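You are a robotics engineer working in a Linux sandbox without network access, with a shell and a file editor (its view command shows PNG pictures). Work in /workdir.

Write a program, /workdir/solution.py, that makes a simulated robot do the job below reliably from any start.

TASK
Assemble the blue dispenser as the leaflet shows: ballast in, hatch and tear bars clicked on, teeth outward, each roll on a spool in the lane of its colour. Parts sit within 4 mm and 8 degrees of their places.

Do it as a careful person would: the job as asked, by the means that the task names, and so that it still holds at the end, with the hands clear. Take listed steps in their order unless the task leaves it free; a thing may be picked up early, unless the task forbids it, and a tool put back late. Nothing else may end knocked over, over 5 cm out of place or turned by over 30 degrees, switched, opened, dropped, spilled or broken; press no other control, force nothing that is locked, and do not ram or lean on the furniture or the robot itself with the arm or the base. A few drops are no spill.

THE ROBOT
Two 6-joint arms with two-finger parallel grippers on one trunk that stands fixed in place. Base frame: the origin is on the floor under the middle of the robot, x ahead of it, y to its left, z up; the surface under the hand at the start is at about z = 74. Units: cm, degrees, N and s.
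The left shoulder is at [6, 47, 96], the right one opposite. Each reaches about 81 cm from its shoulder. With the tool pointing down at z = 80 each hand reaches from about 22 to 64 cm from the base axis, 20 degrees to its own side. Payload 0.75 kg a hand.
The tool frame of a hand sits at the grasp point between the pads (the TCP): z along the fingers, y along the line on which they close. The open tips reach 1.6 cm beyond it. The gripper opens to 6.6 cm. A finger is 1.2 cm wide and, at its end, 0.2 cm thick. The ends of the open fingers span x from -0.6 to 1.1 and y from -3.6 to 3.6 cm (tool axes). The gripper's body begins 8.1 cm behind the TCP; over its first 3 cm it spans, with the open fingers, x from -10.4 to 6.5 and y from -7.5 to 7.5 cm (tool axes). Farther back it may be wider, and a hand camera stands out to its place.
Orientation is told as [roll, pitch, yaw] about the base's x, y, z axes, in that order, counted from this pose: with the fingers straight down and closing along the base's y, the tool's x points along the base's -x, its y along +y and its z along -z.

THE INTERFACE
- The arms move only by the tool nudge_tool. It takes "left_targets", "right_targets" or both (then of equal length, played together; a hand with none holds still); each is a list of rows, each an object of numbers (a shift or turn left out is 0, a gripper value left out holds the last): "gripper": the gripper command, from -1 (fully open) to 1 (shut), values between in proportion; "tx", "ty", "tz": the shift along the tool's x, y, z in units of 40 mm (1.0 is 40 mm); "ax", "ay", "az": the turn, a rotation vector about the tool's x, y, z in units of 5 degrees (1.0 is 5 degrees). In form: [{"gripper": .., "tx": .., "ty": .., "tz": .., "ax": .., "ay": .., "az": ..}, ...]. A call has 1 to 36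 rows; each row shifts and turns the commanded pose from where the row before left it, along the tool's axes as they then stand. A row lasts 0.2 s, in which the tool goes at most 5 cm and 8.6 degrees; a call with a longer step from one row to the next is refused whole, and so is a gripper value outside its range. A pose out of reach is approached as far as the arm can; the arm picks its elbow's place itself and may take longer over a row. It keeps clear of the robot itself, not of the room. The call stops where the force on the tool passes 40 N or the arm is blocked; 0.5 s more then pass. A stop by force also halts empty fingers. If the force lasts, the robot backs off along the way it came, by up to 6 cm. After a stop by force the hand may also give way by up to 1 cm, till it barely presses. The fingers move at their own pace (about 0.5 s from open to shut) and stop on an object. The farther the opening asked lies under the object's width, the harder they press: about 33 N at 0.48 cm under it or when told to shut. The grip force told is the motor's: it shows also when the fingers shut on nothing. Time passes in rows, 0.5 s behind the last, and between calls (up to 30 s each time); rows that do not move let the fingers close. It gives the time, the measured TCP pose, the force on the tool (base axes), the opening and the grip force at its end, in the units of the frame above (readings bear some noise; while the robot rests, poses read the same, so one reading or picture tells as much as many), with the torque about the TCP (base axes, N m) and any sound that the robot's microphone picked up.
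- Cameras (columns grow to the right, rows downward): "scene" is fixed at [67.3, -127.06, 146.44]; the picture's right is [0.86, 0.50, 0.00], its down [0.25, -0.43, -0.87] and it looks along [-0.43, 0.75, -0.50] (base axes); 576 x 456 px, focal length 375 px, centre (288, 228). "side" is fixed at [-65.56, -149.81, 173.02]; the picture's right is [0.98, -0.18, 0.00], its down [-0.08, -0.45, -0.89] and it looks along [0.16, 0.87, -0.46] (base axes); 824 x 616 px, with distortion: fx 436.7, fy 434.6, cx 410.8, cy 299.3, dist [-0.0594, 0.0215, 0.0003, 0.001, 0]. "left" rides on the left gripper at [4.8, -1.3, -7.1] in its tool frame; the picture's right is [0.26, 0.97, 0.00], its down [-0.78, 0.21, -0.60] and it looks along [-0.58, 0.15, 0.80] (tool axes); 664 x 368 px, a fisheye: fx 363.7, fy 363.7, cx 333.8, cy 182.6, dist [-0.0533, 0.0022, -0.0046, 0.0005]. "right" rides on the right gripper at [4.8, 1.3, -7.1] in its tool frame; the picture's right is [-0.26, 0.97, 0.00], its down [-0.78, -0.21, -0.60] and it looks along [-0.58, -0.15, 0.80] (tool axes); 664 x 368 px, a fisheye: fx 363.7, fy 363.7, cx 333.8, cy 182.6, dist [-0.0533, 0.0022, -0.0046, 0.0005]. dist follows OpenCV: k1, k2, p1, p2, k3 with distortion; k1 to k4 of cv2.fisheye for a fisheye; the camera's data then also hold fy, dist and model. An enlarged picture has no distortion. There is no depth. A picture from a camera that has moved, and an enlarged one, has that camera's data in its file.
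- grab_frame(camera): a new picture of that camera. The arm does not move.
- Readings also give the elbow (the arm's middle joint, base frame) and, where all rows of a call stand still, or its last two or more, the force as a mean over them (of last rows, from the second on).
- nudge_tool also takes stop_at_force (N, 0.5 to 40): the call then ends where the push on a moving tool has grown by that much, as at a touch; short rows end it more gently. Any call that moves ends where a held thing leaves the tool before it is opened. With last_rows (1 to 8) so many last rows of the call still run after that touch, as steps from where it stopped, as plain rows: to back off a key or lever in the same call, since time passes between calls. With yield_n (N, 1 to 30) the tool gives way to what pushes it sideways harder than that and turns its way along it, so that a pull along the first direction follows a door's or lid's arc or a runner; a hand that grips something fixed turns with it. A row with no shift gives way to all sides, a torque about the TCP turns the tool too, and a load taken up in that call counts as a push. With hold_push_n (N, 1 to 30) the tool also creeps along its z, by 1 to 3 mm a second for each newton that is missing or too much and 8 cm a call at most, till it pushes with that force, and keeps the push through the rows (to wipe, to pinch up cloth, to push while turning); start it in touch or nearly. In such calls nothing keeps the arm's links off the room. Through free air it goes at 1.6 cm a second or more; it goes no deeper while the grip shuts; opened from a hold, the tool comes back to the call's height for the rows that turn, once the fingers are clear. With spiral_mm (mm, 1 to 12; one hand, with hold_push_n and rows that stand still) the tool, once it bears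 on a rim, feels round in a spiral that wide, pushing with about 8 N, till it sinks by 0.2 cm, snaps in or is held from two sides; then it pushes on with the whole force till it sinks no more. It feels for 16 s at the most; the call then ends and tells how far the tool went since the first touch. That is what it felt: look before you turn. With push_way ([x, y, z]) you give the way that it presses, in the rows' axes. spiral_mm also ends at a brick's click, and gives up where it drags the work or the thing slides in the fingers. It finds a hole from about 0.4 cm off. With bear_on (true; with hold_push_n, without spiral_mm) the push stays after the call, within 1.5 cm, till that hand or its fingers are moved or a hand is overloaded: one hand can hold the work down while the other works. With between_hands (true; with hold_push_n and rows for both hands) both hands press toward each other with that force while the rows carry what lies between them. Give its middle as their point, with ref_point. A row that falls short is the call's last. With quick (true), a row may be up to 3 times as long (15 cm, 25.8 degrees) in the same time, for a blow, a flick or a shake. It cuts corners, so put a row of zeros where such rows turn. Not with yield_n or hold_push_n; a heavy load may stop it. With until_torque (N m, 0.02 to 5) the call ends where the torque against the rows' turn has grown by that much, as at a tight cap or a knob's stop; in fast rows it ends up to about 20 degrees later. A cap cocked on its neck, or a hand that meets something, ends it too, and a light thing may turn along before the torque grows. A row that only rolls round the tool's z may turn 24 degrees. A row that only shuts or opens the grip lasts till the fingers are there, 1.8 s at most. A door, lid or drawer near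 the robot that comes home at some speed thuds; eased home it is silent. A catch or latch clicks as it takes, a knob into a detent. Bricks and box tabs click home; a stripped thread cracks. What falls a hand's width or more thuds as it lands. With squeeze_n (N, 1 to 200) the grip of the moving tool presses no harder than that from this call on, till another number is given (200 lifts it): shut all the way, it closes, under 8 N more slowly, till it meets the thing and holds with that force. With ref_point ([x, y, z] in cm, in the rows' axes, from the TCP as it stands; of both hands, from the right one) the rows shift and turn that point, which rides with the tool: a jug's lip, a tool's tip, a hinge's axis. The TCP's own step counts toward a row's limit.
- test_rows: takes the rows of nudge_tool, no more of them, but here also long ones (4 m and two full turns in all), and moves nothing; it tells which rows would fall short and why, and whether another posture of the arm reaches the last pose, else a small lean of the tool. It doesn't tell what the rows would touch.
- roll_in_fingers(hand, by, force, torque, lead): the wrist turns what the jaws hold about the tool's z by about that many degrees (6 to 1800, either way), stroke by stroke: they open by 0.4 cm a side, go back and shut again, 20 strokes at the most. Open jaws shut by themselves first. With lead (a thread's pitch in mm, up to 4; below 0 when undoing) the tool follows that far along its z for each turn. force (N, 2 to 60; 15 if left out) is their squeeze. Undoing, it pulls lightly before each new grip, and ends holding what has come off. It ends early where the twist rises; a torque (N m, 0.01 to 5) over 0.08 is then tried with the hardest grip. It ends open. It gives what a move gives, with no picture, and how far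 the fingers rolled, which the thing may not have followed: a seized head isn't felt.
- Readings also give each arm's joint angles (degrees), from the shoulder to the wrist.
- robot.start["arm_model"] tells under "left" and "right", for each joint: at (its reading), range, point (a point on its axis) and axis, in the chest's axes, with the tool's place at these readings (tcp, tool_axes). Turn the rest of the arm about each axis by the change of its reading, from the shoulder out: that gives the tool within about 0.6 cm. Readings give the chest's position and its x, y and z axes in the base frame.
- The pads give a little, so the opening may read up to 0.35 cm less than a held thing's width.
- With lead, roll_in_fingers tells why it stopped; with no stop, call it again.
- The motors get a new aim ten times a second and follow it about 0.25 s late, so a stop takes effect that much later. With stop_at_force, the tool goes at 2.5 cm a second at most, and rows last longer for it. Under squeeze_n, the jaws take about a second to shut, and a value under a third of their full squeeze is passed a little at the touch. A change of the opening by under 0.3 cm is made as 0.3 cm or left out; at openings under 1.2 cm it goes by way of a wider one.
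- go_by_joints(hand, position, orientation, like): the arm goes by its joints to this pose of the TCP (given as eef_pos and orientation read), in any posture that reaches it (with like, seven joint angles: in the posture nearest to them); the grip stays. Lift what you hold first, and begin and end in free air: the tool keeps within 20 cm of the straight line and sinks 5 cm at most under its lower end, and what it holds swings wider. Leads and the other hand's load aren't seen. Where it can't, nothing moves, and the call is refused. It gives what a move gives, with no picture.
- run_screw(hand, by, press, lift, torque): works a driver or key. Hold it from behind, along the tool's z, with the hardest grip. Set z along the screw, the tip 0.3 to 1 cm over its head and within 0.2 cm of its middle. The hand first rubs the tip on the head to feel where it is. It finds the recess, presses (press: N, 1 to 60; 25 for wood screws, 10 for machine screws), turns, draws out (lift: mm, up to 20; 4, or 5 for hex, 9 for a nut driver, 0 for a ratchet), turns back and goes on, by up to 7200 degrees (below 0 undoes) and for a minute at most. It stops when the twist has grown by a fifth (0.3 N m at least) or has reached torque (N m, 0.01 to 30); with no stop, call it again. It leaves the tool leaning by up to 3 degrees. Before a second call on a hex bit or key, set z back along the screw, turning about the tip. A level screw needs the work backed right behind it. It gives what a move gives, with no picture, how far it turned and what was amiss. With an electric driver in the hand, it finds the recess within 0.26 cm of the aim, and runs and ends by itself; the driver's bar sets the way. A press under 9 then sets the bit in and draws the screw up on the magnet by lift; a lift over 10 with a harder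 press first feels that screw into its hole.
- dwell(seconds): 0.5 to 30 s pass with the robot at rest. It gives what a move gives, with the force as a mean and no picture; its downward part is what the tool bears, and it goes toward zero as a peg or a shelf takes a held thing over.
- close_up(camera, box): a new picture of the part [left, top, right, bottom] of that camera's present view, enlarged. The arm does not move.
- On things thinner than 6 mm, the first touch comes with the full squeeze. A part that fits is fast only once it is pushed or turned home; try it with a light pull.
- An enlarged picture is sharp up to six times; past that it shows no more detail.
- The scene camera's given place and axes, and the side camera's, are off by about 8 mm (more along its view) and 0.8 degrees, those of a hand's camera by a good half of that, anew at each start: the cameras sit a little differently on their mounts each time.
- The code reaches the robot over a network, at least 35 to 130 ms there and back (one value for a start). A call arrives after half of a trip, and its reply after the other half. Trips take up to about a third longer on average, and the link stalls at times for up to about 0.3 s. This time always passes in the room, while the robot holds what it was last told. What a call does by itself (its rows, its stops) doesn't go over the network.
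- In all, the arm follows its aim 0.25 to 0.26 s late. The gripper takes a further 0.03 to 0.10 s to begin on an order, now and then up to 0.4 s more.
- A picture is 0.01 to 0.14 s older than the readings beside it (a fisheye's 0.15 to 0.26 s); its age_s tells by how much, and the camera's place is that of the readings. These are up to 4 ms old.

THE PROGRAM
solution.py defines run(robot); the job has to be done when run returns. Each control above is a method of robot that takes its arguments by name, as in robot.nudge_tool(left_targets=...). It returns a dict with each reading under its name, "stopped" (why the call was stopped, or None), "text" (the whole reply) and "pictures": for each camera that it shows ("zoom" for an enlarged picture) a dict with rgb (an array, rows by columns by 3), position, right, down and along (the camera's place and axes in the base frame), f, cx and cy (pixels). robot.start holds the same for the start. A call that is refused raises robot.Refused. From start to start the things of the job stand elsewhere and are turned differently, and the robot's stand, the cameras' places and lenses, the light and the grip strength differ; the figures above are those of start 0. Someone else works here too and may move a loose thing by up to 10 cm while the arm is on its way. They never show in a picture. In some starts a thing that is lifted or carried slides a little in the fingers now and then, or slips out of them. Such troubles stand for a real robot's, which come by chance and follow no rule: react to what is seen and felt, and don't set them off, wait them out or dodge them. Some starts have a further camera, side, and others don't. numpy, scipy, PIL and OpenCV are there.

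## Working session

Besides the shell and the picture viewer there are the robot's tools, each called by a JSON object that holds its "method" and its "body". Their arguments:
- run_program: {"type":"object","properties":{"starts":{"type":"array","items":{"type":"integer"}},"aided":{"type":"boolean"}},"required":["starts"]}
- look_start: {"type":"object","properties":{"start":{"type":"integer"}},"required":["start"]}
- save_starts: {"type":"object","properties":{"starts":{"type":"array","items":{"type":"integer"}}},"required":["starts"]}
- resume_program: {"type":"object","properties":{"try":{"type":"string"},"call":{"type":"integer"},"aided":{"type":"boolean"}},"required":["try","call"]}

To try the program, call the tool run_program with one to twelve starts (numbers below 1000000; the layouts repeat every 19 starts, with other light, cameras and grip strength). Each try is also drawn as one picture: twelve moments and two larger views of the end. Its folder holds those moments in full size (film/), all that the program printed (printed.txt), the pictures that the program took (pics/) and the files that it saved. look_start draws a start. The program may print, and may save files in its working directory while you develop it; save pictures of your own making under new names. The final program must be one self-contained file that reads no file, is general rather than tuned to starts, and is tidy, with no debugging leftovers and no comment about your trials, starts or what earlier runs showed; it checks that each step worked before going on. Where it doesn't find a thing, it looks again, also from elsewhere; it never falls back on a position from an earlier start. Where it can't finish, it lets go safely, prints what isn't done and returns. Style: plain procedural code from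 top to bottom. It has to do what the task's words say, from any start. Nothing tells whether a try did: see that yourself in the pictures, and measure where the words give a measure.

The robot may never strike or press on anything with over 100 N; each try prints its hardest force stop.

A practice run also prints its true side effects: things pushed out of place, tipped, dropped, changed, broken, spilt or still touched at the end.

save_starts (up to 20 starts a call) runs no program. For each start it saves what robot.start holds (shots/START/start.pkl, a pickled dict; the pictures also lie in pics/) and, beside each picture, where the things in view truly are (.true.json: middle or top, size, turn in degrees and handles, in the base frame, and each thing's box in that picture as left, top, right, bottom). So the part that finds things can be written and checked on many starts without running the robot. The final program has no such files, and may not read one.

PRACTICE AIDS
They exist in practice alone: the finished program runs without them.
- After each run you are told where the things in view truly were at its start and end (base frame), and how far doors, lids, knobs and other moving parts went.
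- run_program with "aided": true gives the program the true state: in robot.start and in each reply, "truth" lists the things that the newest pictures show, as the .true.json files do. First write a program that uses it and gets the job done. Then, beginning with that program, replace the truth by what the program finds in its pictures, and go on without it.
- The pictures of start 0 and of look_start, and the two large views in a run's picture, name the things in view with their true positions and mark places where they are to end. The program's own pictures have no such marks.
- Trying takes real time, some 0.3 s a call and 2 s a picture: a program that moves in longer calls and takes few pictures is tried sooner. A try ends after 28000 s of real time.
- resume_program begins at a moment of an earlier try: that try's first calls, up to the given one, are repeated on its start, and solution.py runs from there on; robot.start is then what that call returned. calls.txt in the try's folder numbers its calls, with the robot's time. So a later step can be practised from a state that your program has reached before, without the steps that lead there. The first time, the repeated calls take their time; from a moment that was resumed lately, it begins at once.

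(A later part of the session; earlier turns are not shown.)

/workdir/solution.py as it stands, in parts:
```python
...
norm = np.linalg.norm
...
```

View /workdir/v/end047_0.png

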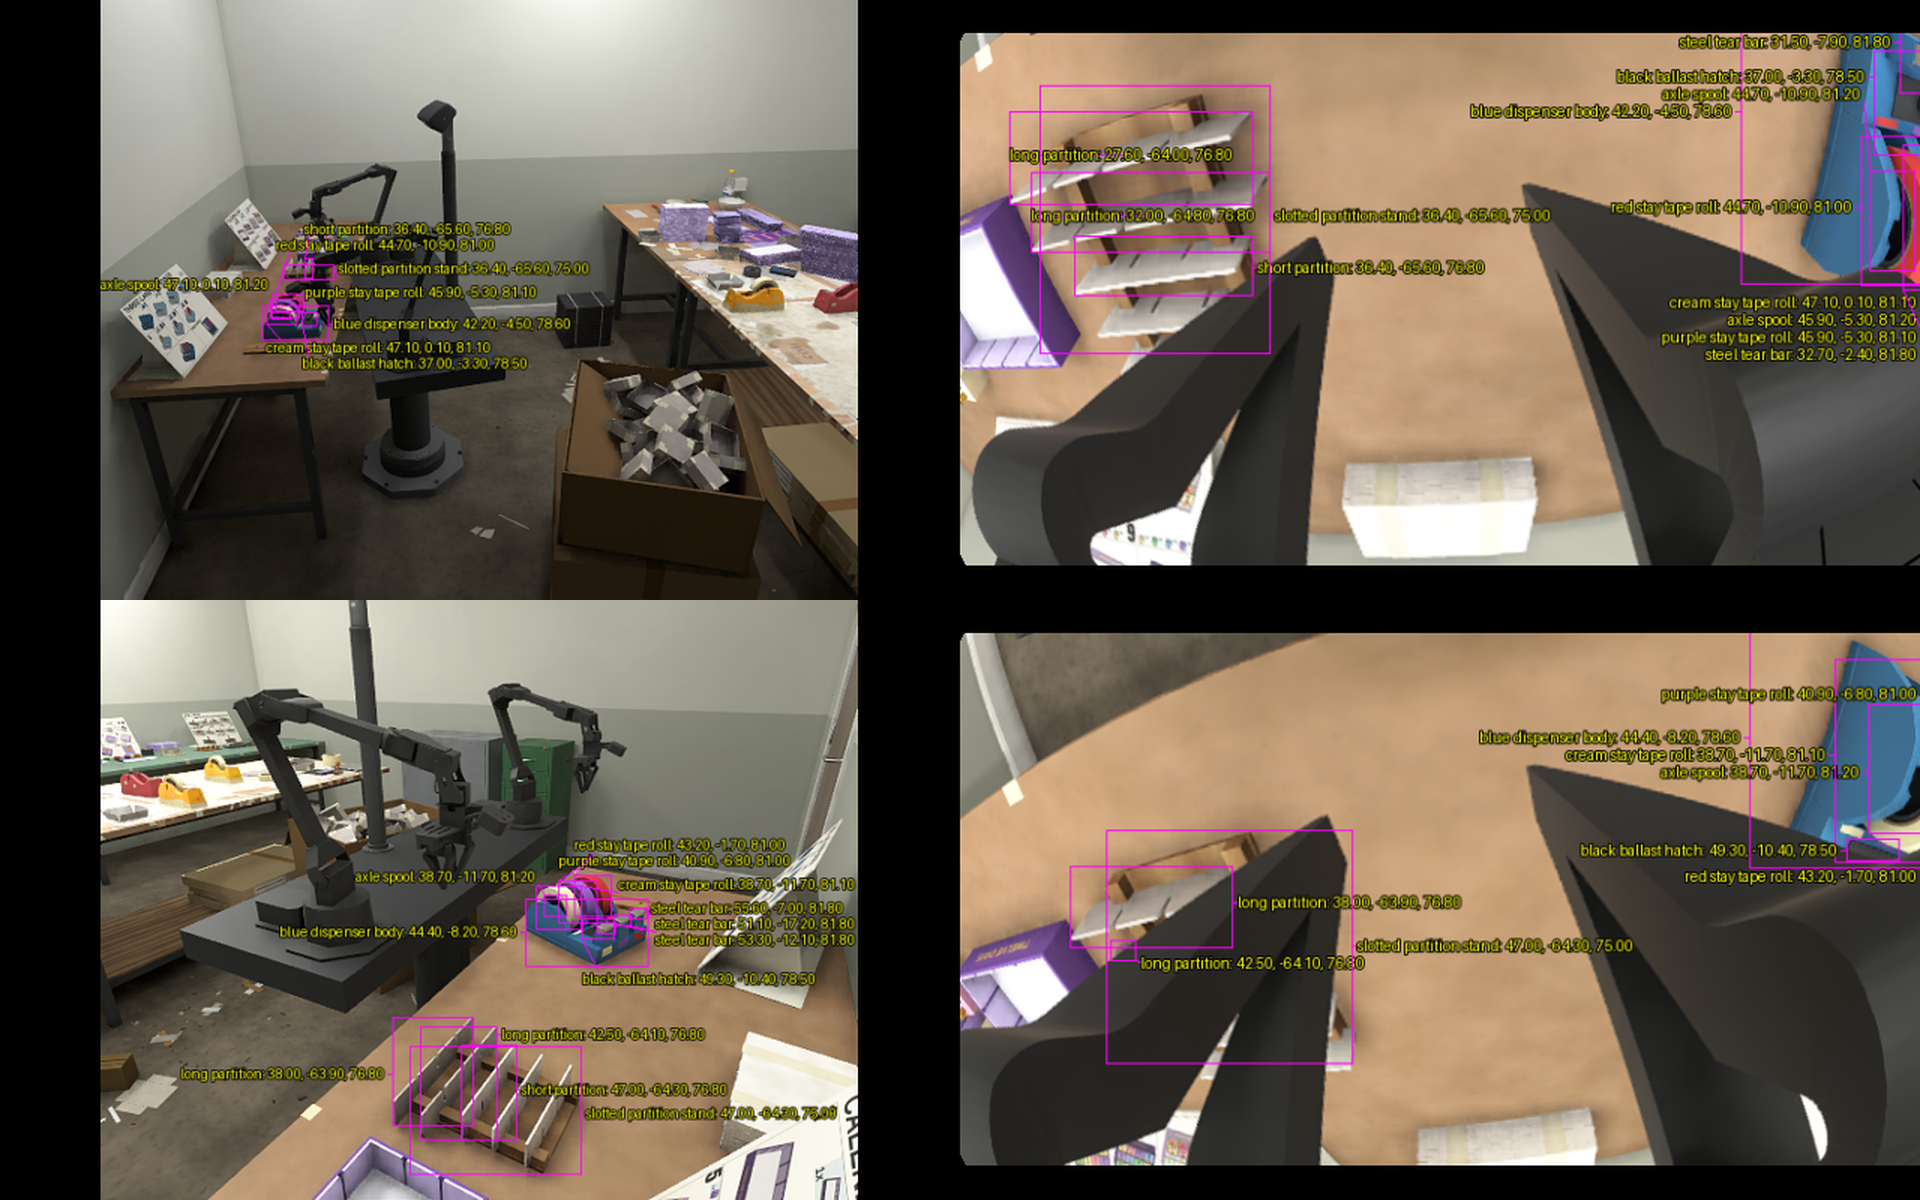

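View /workdir/v/end047_1.png

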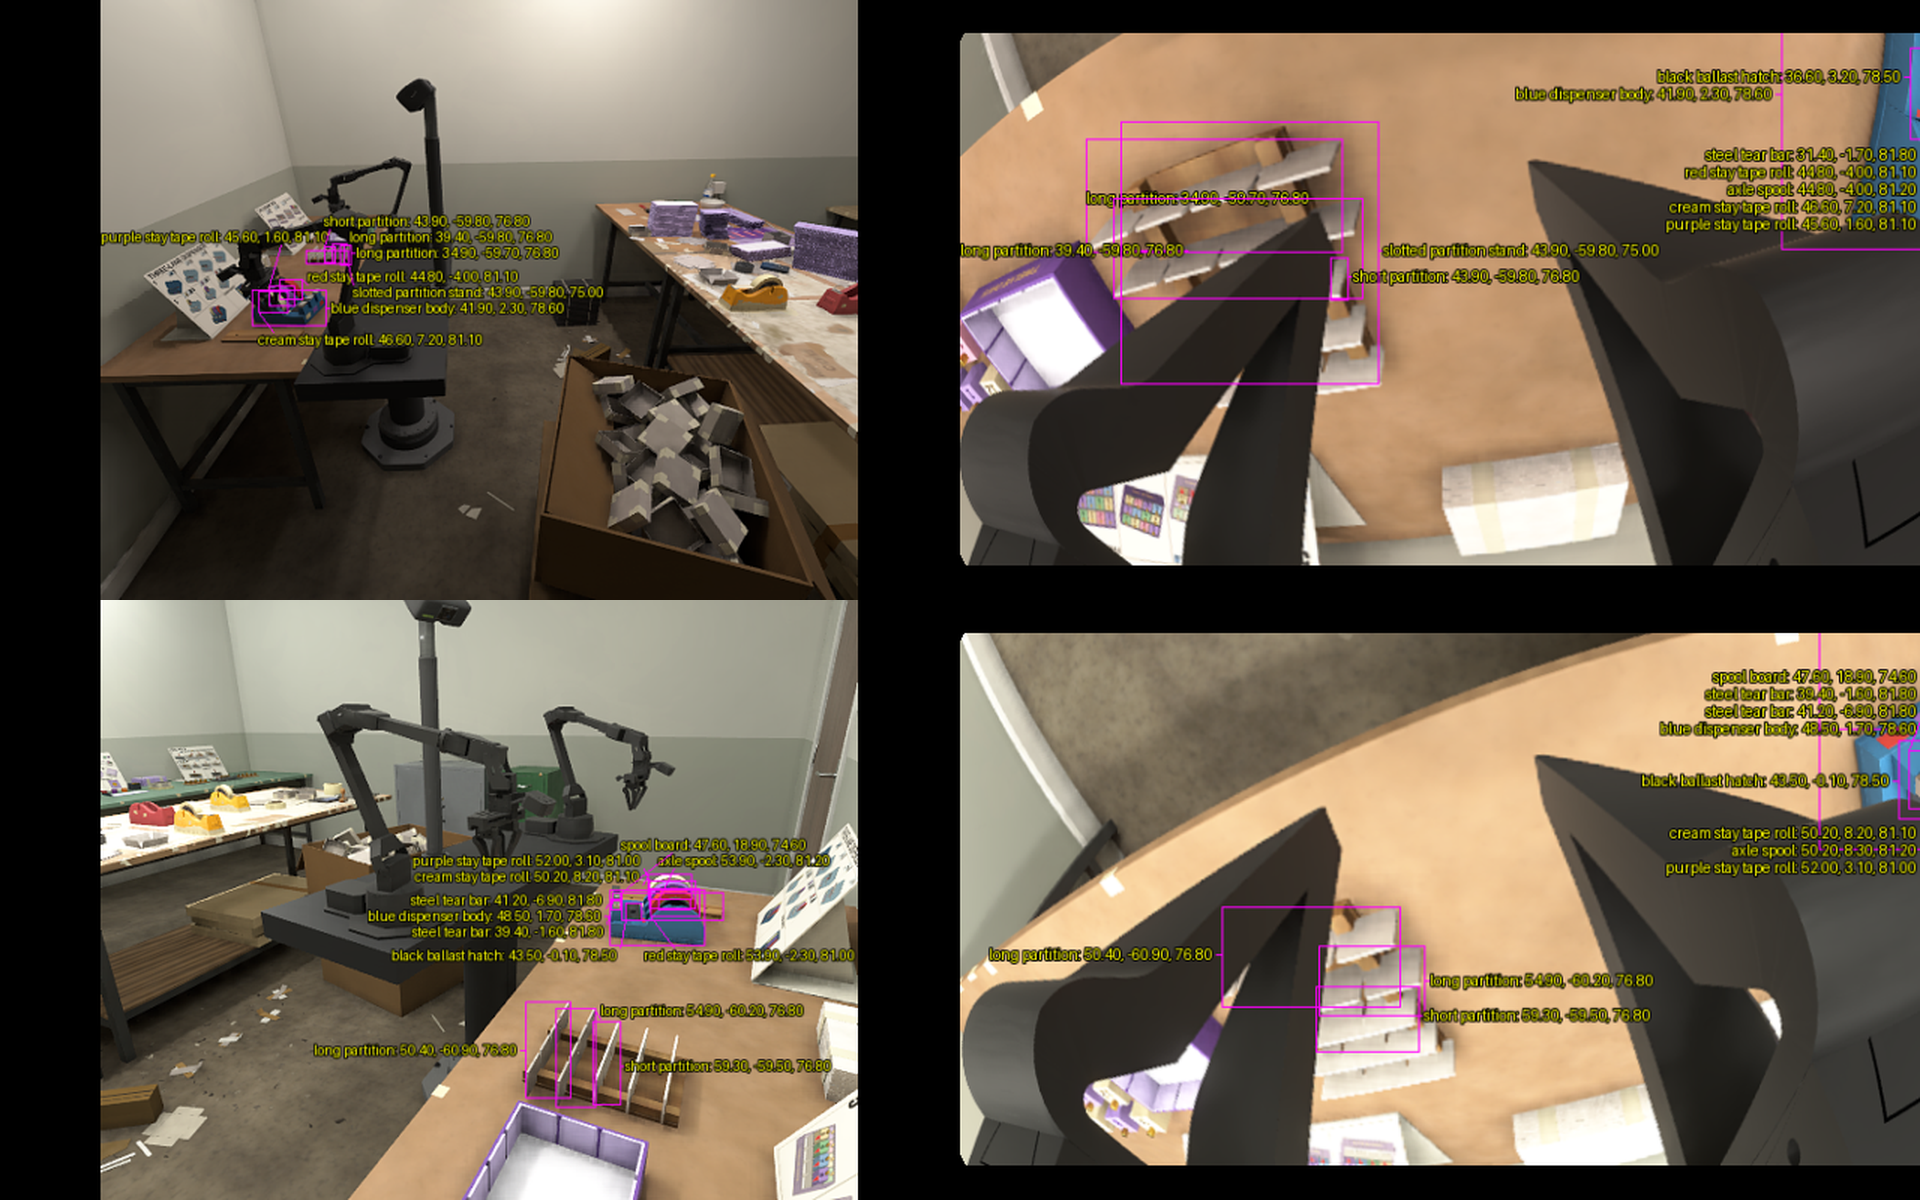

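View /workdir/v/end047_2.png

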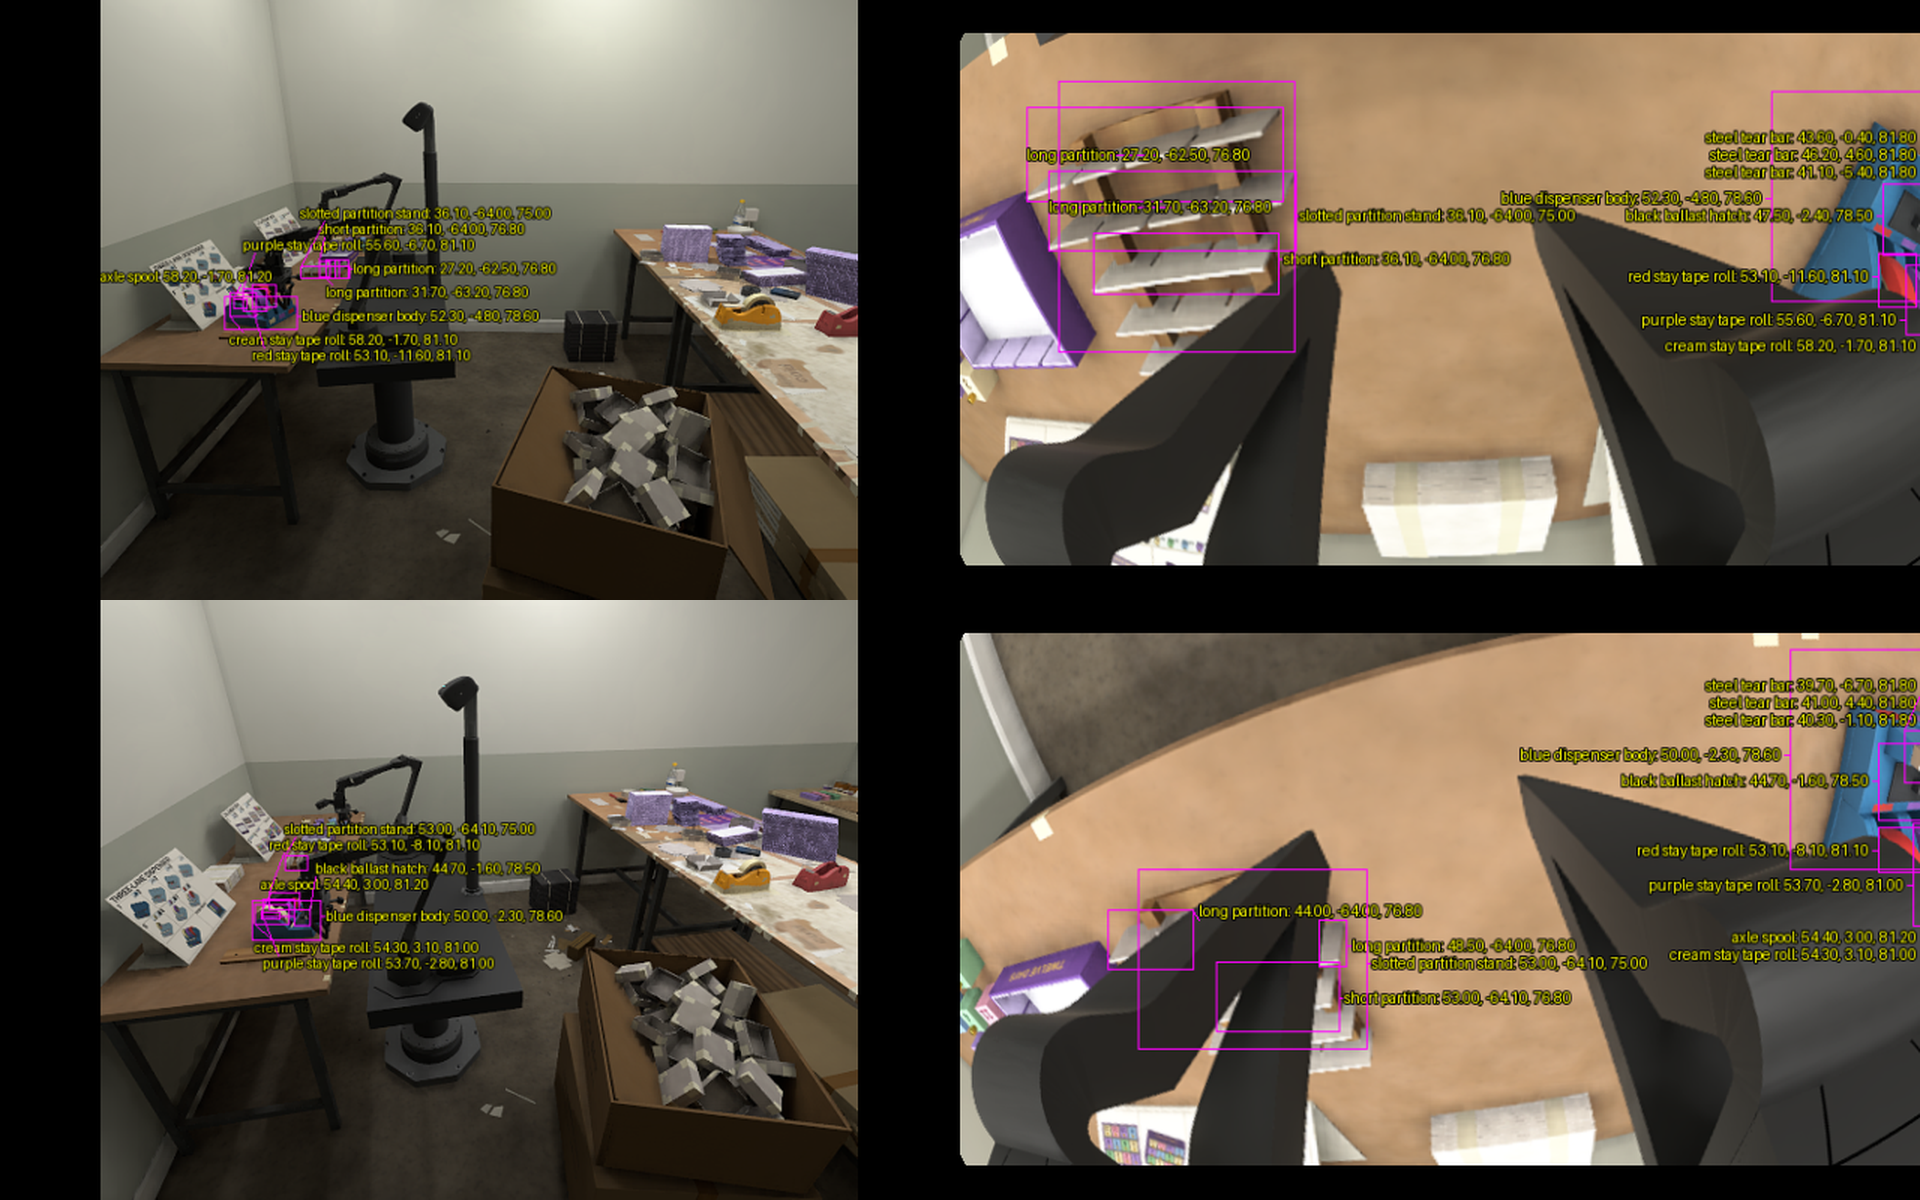

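```bash
cd /workdir && cat > m47.py <<'E'
import numpy as np
L=(-5.61,0,5.61)
D={
148:dict(b=(42.1,-10.0),h=(42.5,-4.7),r=[(47.3,-14.2,81.1),(41.8,-13.6,81.1),(36.2,-13.3,81.0)],t=[(48.5,-.7),(42.9,-.3),(37.3,.1)],s=[(36.2,-13.3),(41.8,-13.7)]),
149:dict(b=(42.2,-4.5),h=(37.0,-3.3),r=[(47.1,.1,81.1),(45.9,-5.3,81.1),(44.7,-10.9,81.0)],t=[(31.5,-7.9),(32.7,-2.4)],s=[(47.1,.1),(45.9,-5.3),(44.7,-10.9)]),
150:dict(b=(44.4,-8.2),h=(49.3,-10.4),r=[(38.7,-11.7,81.1),(40.9,-6.8,81.0),(43.2,-1.7,81.0)],t=[(55.6,-7.0),(51.1,-17.2),(53.3,-12.1)],s=[(38.7,-11.7)]),
151:dict(b=(41.9,2.3),h=(36.6,3.2),r=[(46.6,7.2,81.1),(45.6,1.6,81.1),(44.8,-4.0,81.1)],t=[(31.4,-1.7)],s=[(44.8,-4.0)]),
152:dict(b=(48.5,1.7),h=(43.5,-.1),r=[(50.2,8.2,81.1),(52.0,3.1,81.0),(53.9,-2.3,81.0)],t=[(39.4,-1.6),(41.2,-6.9)],s=[(53.9,-2.3),(50.2,8.3)]),
153:dict(b=(52.3,-4.8),h=(47.5,-2.4),r=[(58.2,-1.7,81.1),(55.6,-6.7,81.1),(53.1,-11.6,81.1)],t=[(43.6,-.4),(46.2,4.6),(41.1,-5.4)],s=[(58.2,-1.7)]),
154:dict(b=(50.0,-2.3),h=(44.7,-1.6),r=[(54.3,3.1,81.0),(53.7,-2.8,81.0),(53.1,-8.1,81.1)],t=[(39.7,-6.7),(41.0,4.4),(40.3,-1.1)],s=[(54.4,3.0)]),
}
for n,d in D.items():
    def loc(p,a):
        c,s=np.cos(a),np.sin(a); v=np.array(p[:2])-d['b']; return np.array([c*v[0]+s*v[1],-s*v[0]+c*v[1]])
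    near=lambda p,a,y:min(np.linalg.norm(loc(p,a)-(x,y)) for x in L)
    A=np.radians(np.arange(-180,180,.1))
    a=min(A,key=lambda a:np.linalg.norm(loc(d['h'],a)-(0,-5.36))**2+sum(near(p,a,-9.75)**2 for p in d['t']))
    print(n,'yaw %.1f'%np.degrees(a),'hatch %.1f'%(10*np.linalg.norm(loc(d['h'],a)-(0,-5.36))),
      'bars',[round(10*near(p,a,-9.75),1) for p in d['t']],
      'rolls',[round(10*np.linalg.norm(np.r_[loc(p,a),p[2]]-(x,3.77,81.07)),1) for p,x in zip(d['r'],L)],
      'spools',[round(10*near(p,a,3.77),1) for p in d['s']])
E
python3 m47.py | sed 's/np.float64//g'; cmp solution.py runs/047_start154/solution.py && echo "file is the tested one"
```

```text
148 yaw 175.4 hatch 0.5 bars [(0.4), (0.3), (0.7)] rolls [(0.9), (1.6), (0.7)] spools [(0.1), (0.6)]
149 yaw -102.4 hatch 0.6 bars [(0.3), (0.2)] rolls [(0.8), (0.4), (1.3)] spools [(0.7), (0.2), (1.1)]
150 yaw 66.3 hatch 0.5 bars [(0.2), (0.6), (0.3)] rolls [(1.3), (1.4), (1.7)] spools [(1.2)]
151 yaw -99.2 hatch 0.4 bars [(0.3)] rolls [(0.9), (1.0), (1.8)] spools [(1.8)]
152 yaw -70.2 hatch 0.5 bars [(0.7), (0.3)] rolls [(0.8), (1.5), (0.8)] spools [(0.5), (0.7)]
153 yaw -116.9 hatch 0.3 bars [(0.1), (0.6), (0.3)] rolls [(2.0), (2.1), (1.0)] spools [(2.0)]
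154 yaw -96.9 hatch 0.6 bars [(0.5), (0.4), (0.4)] rolls [(3.1), (0.9), (2.3)] spools [(1.8)]
file is the tested one
```

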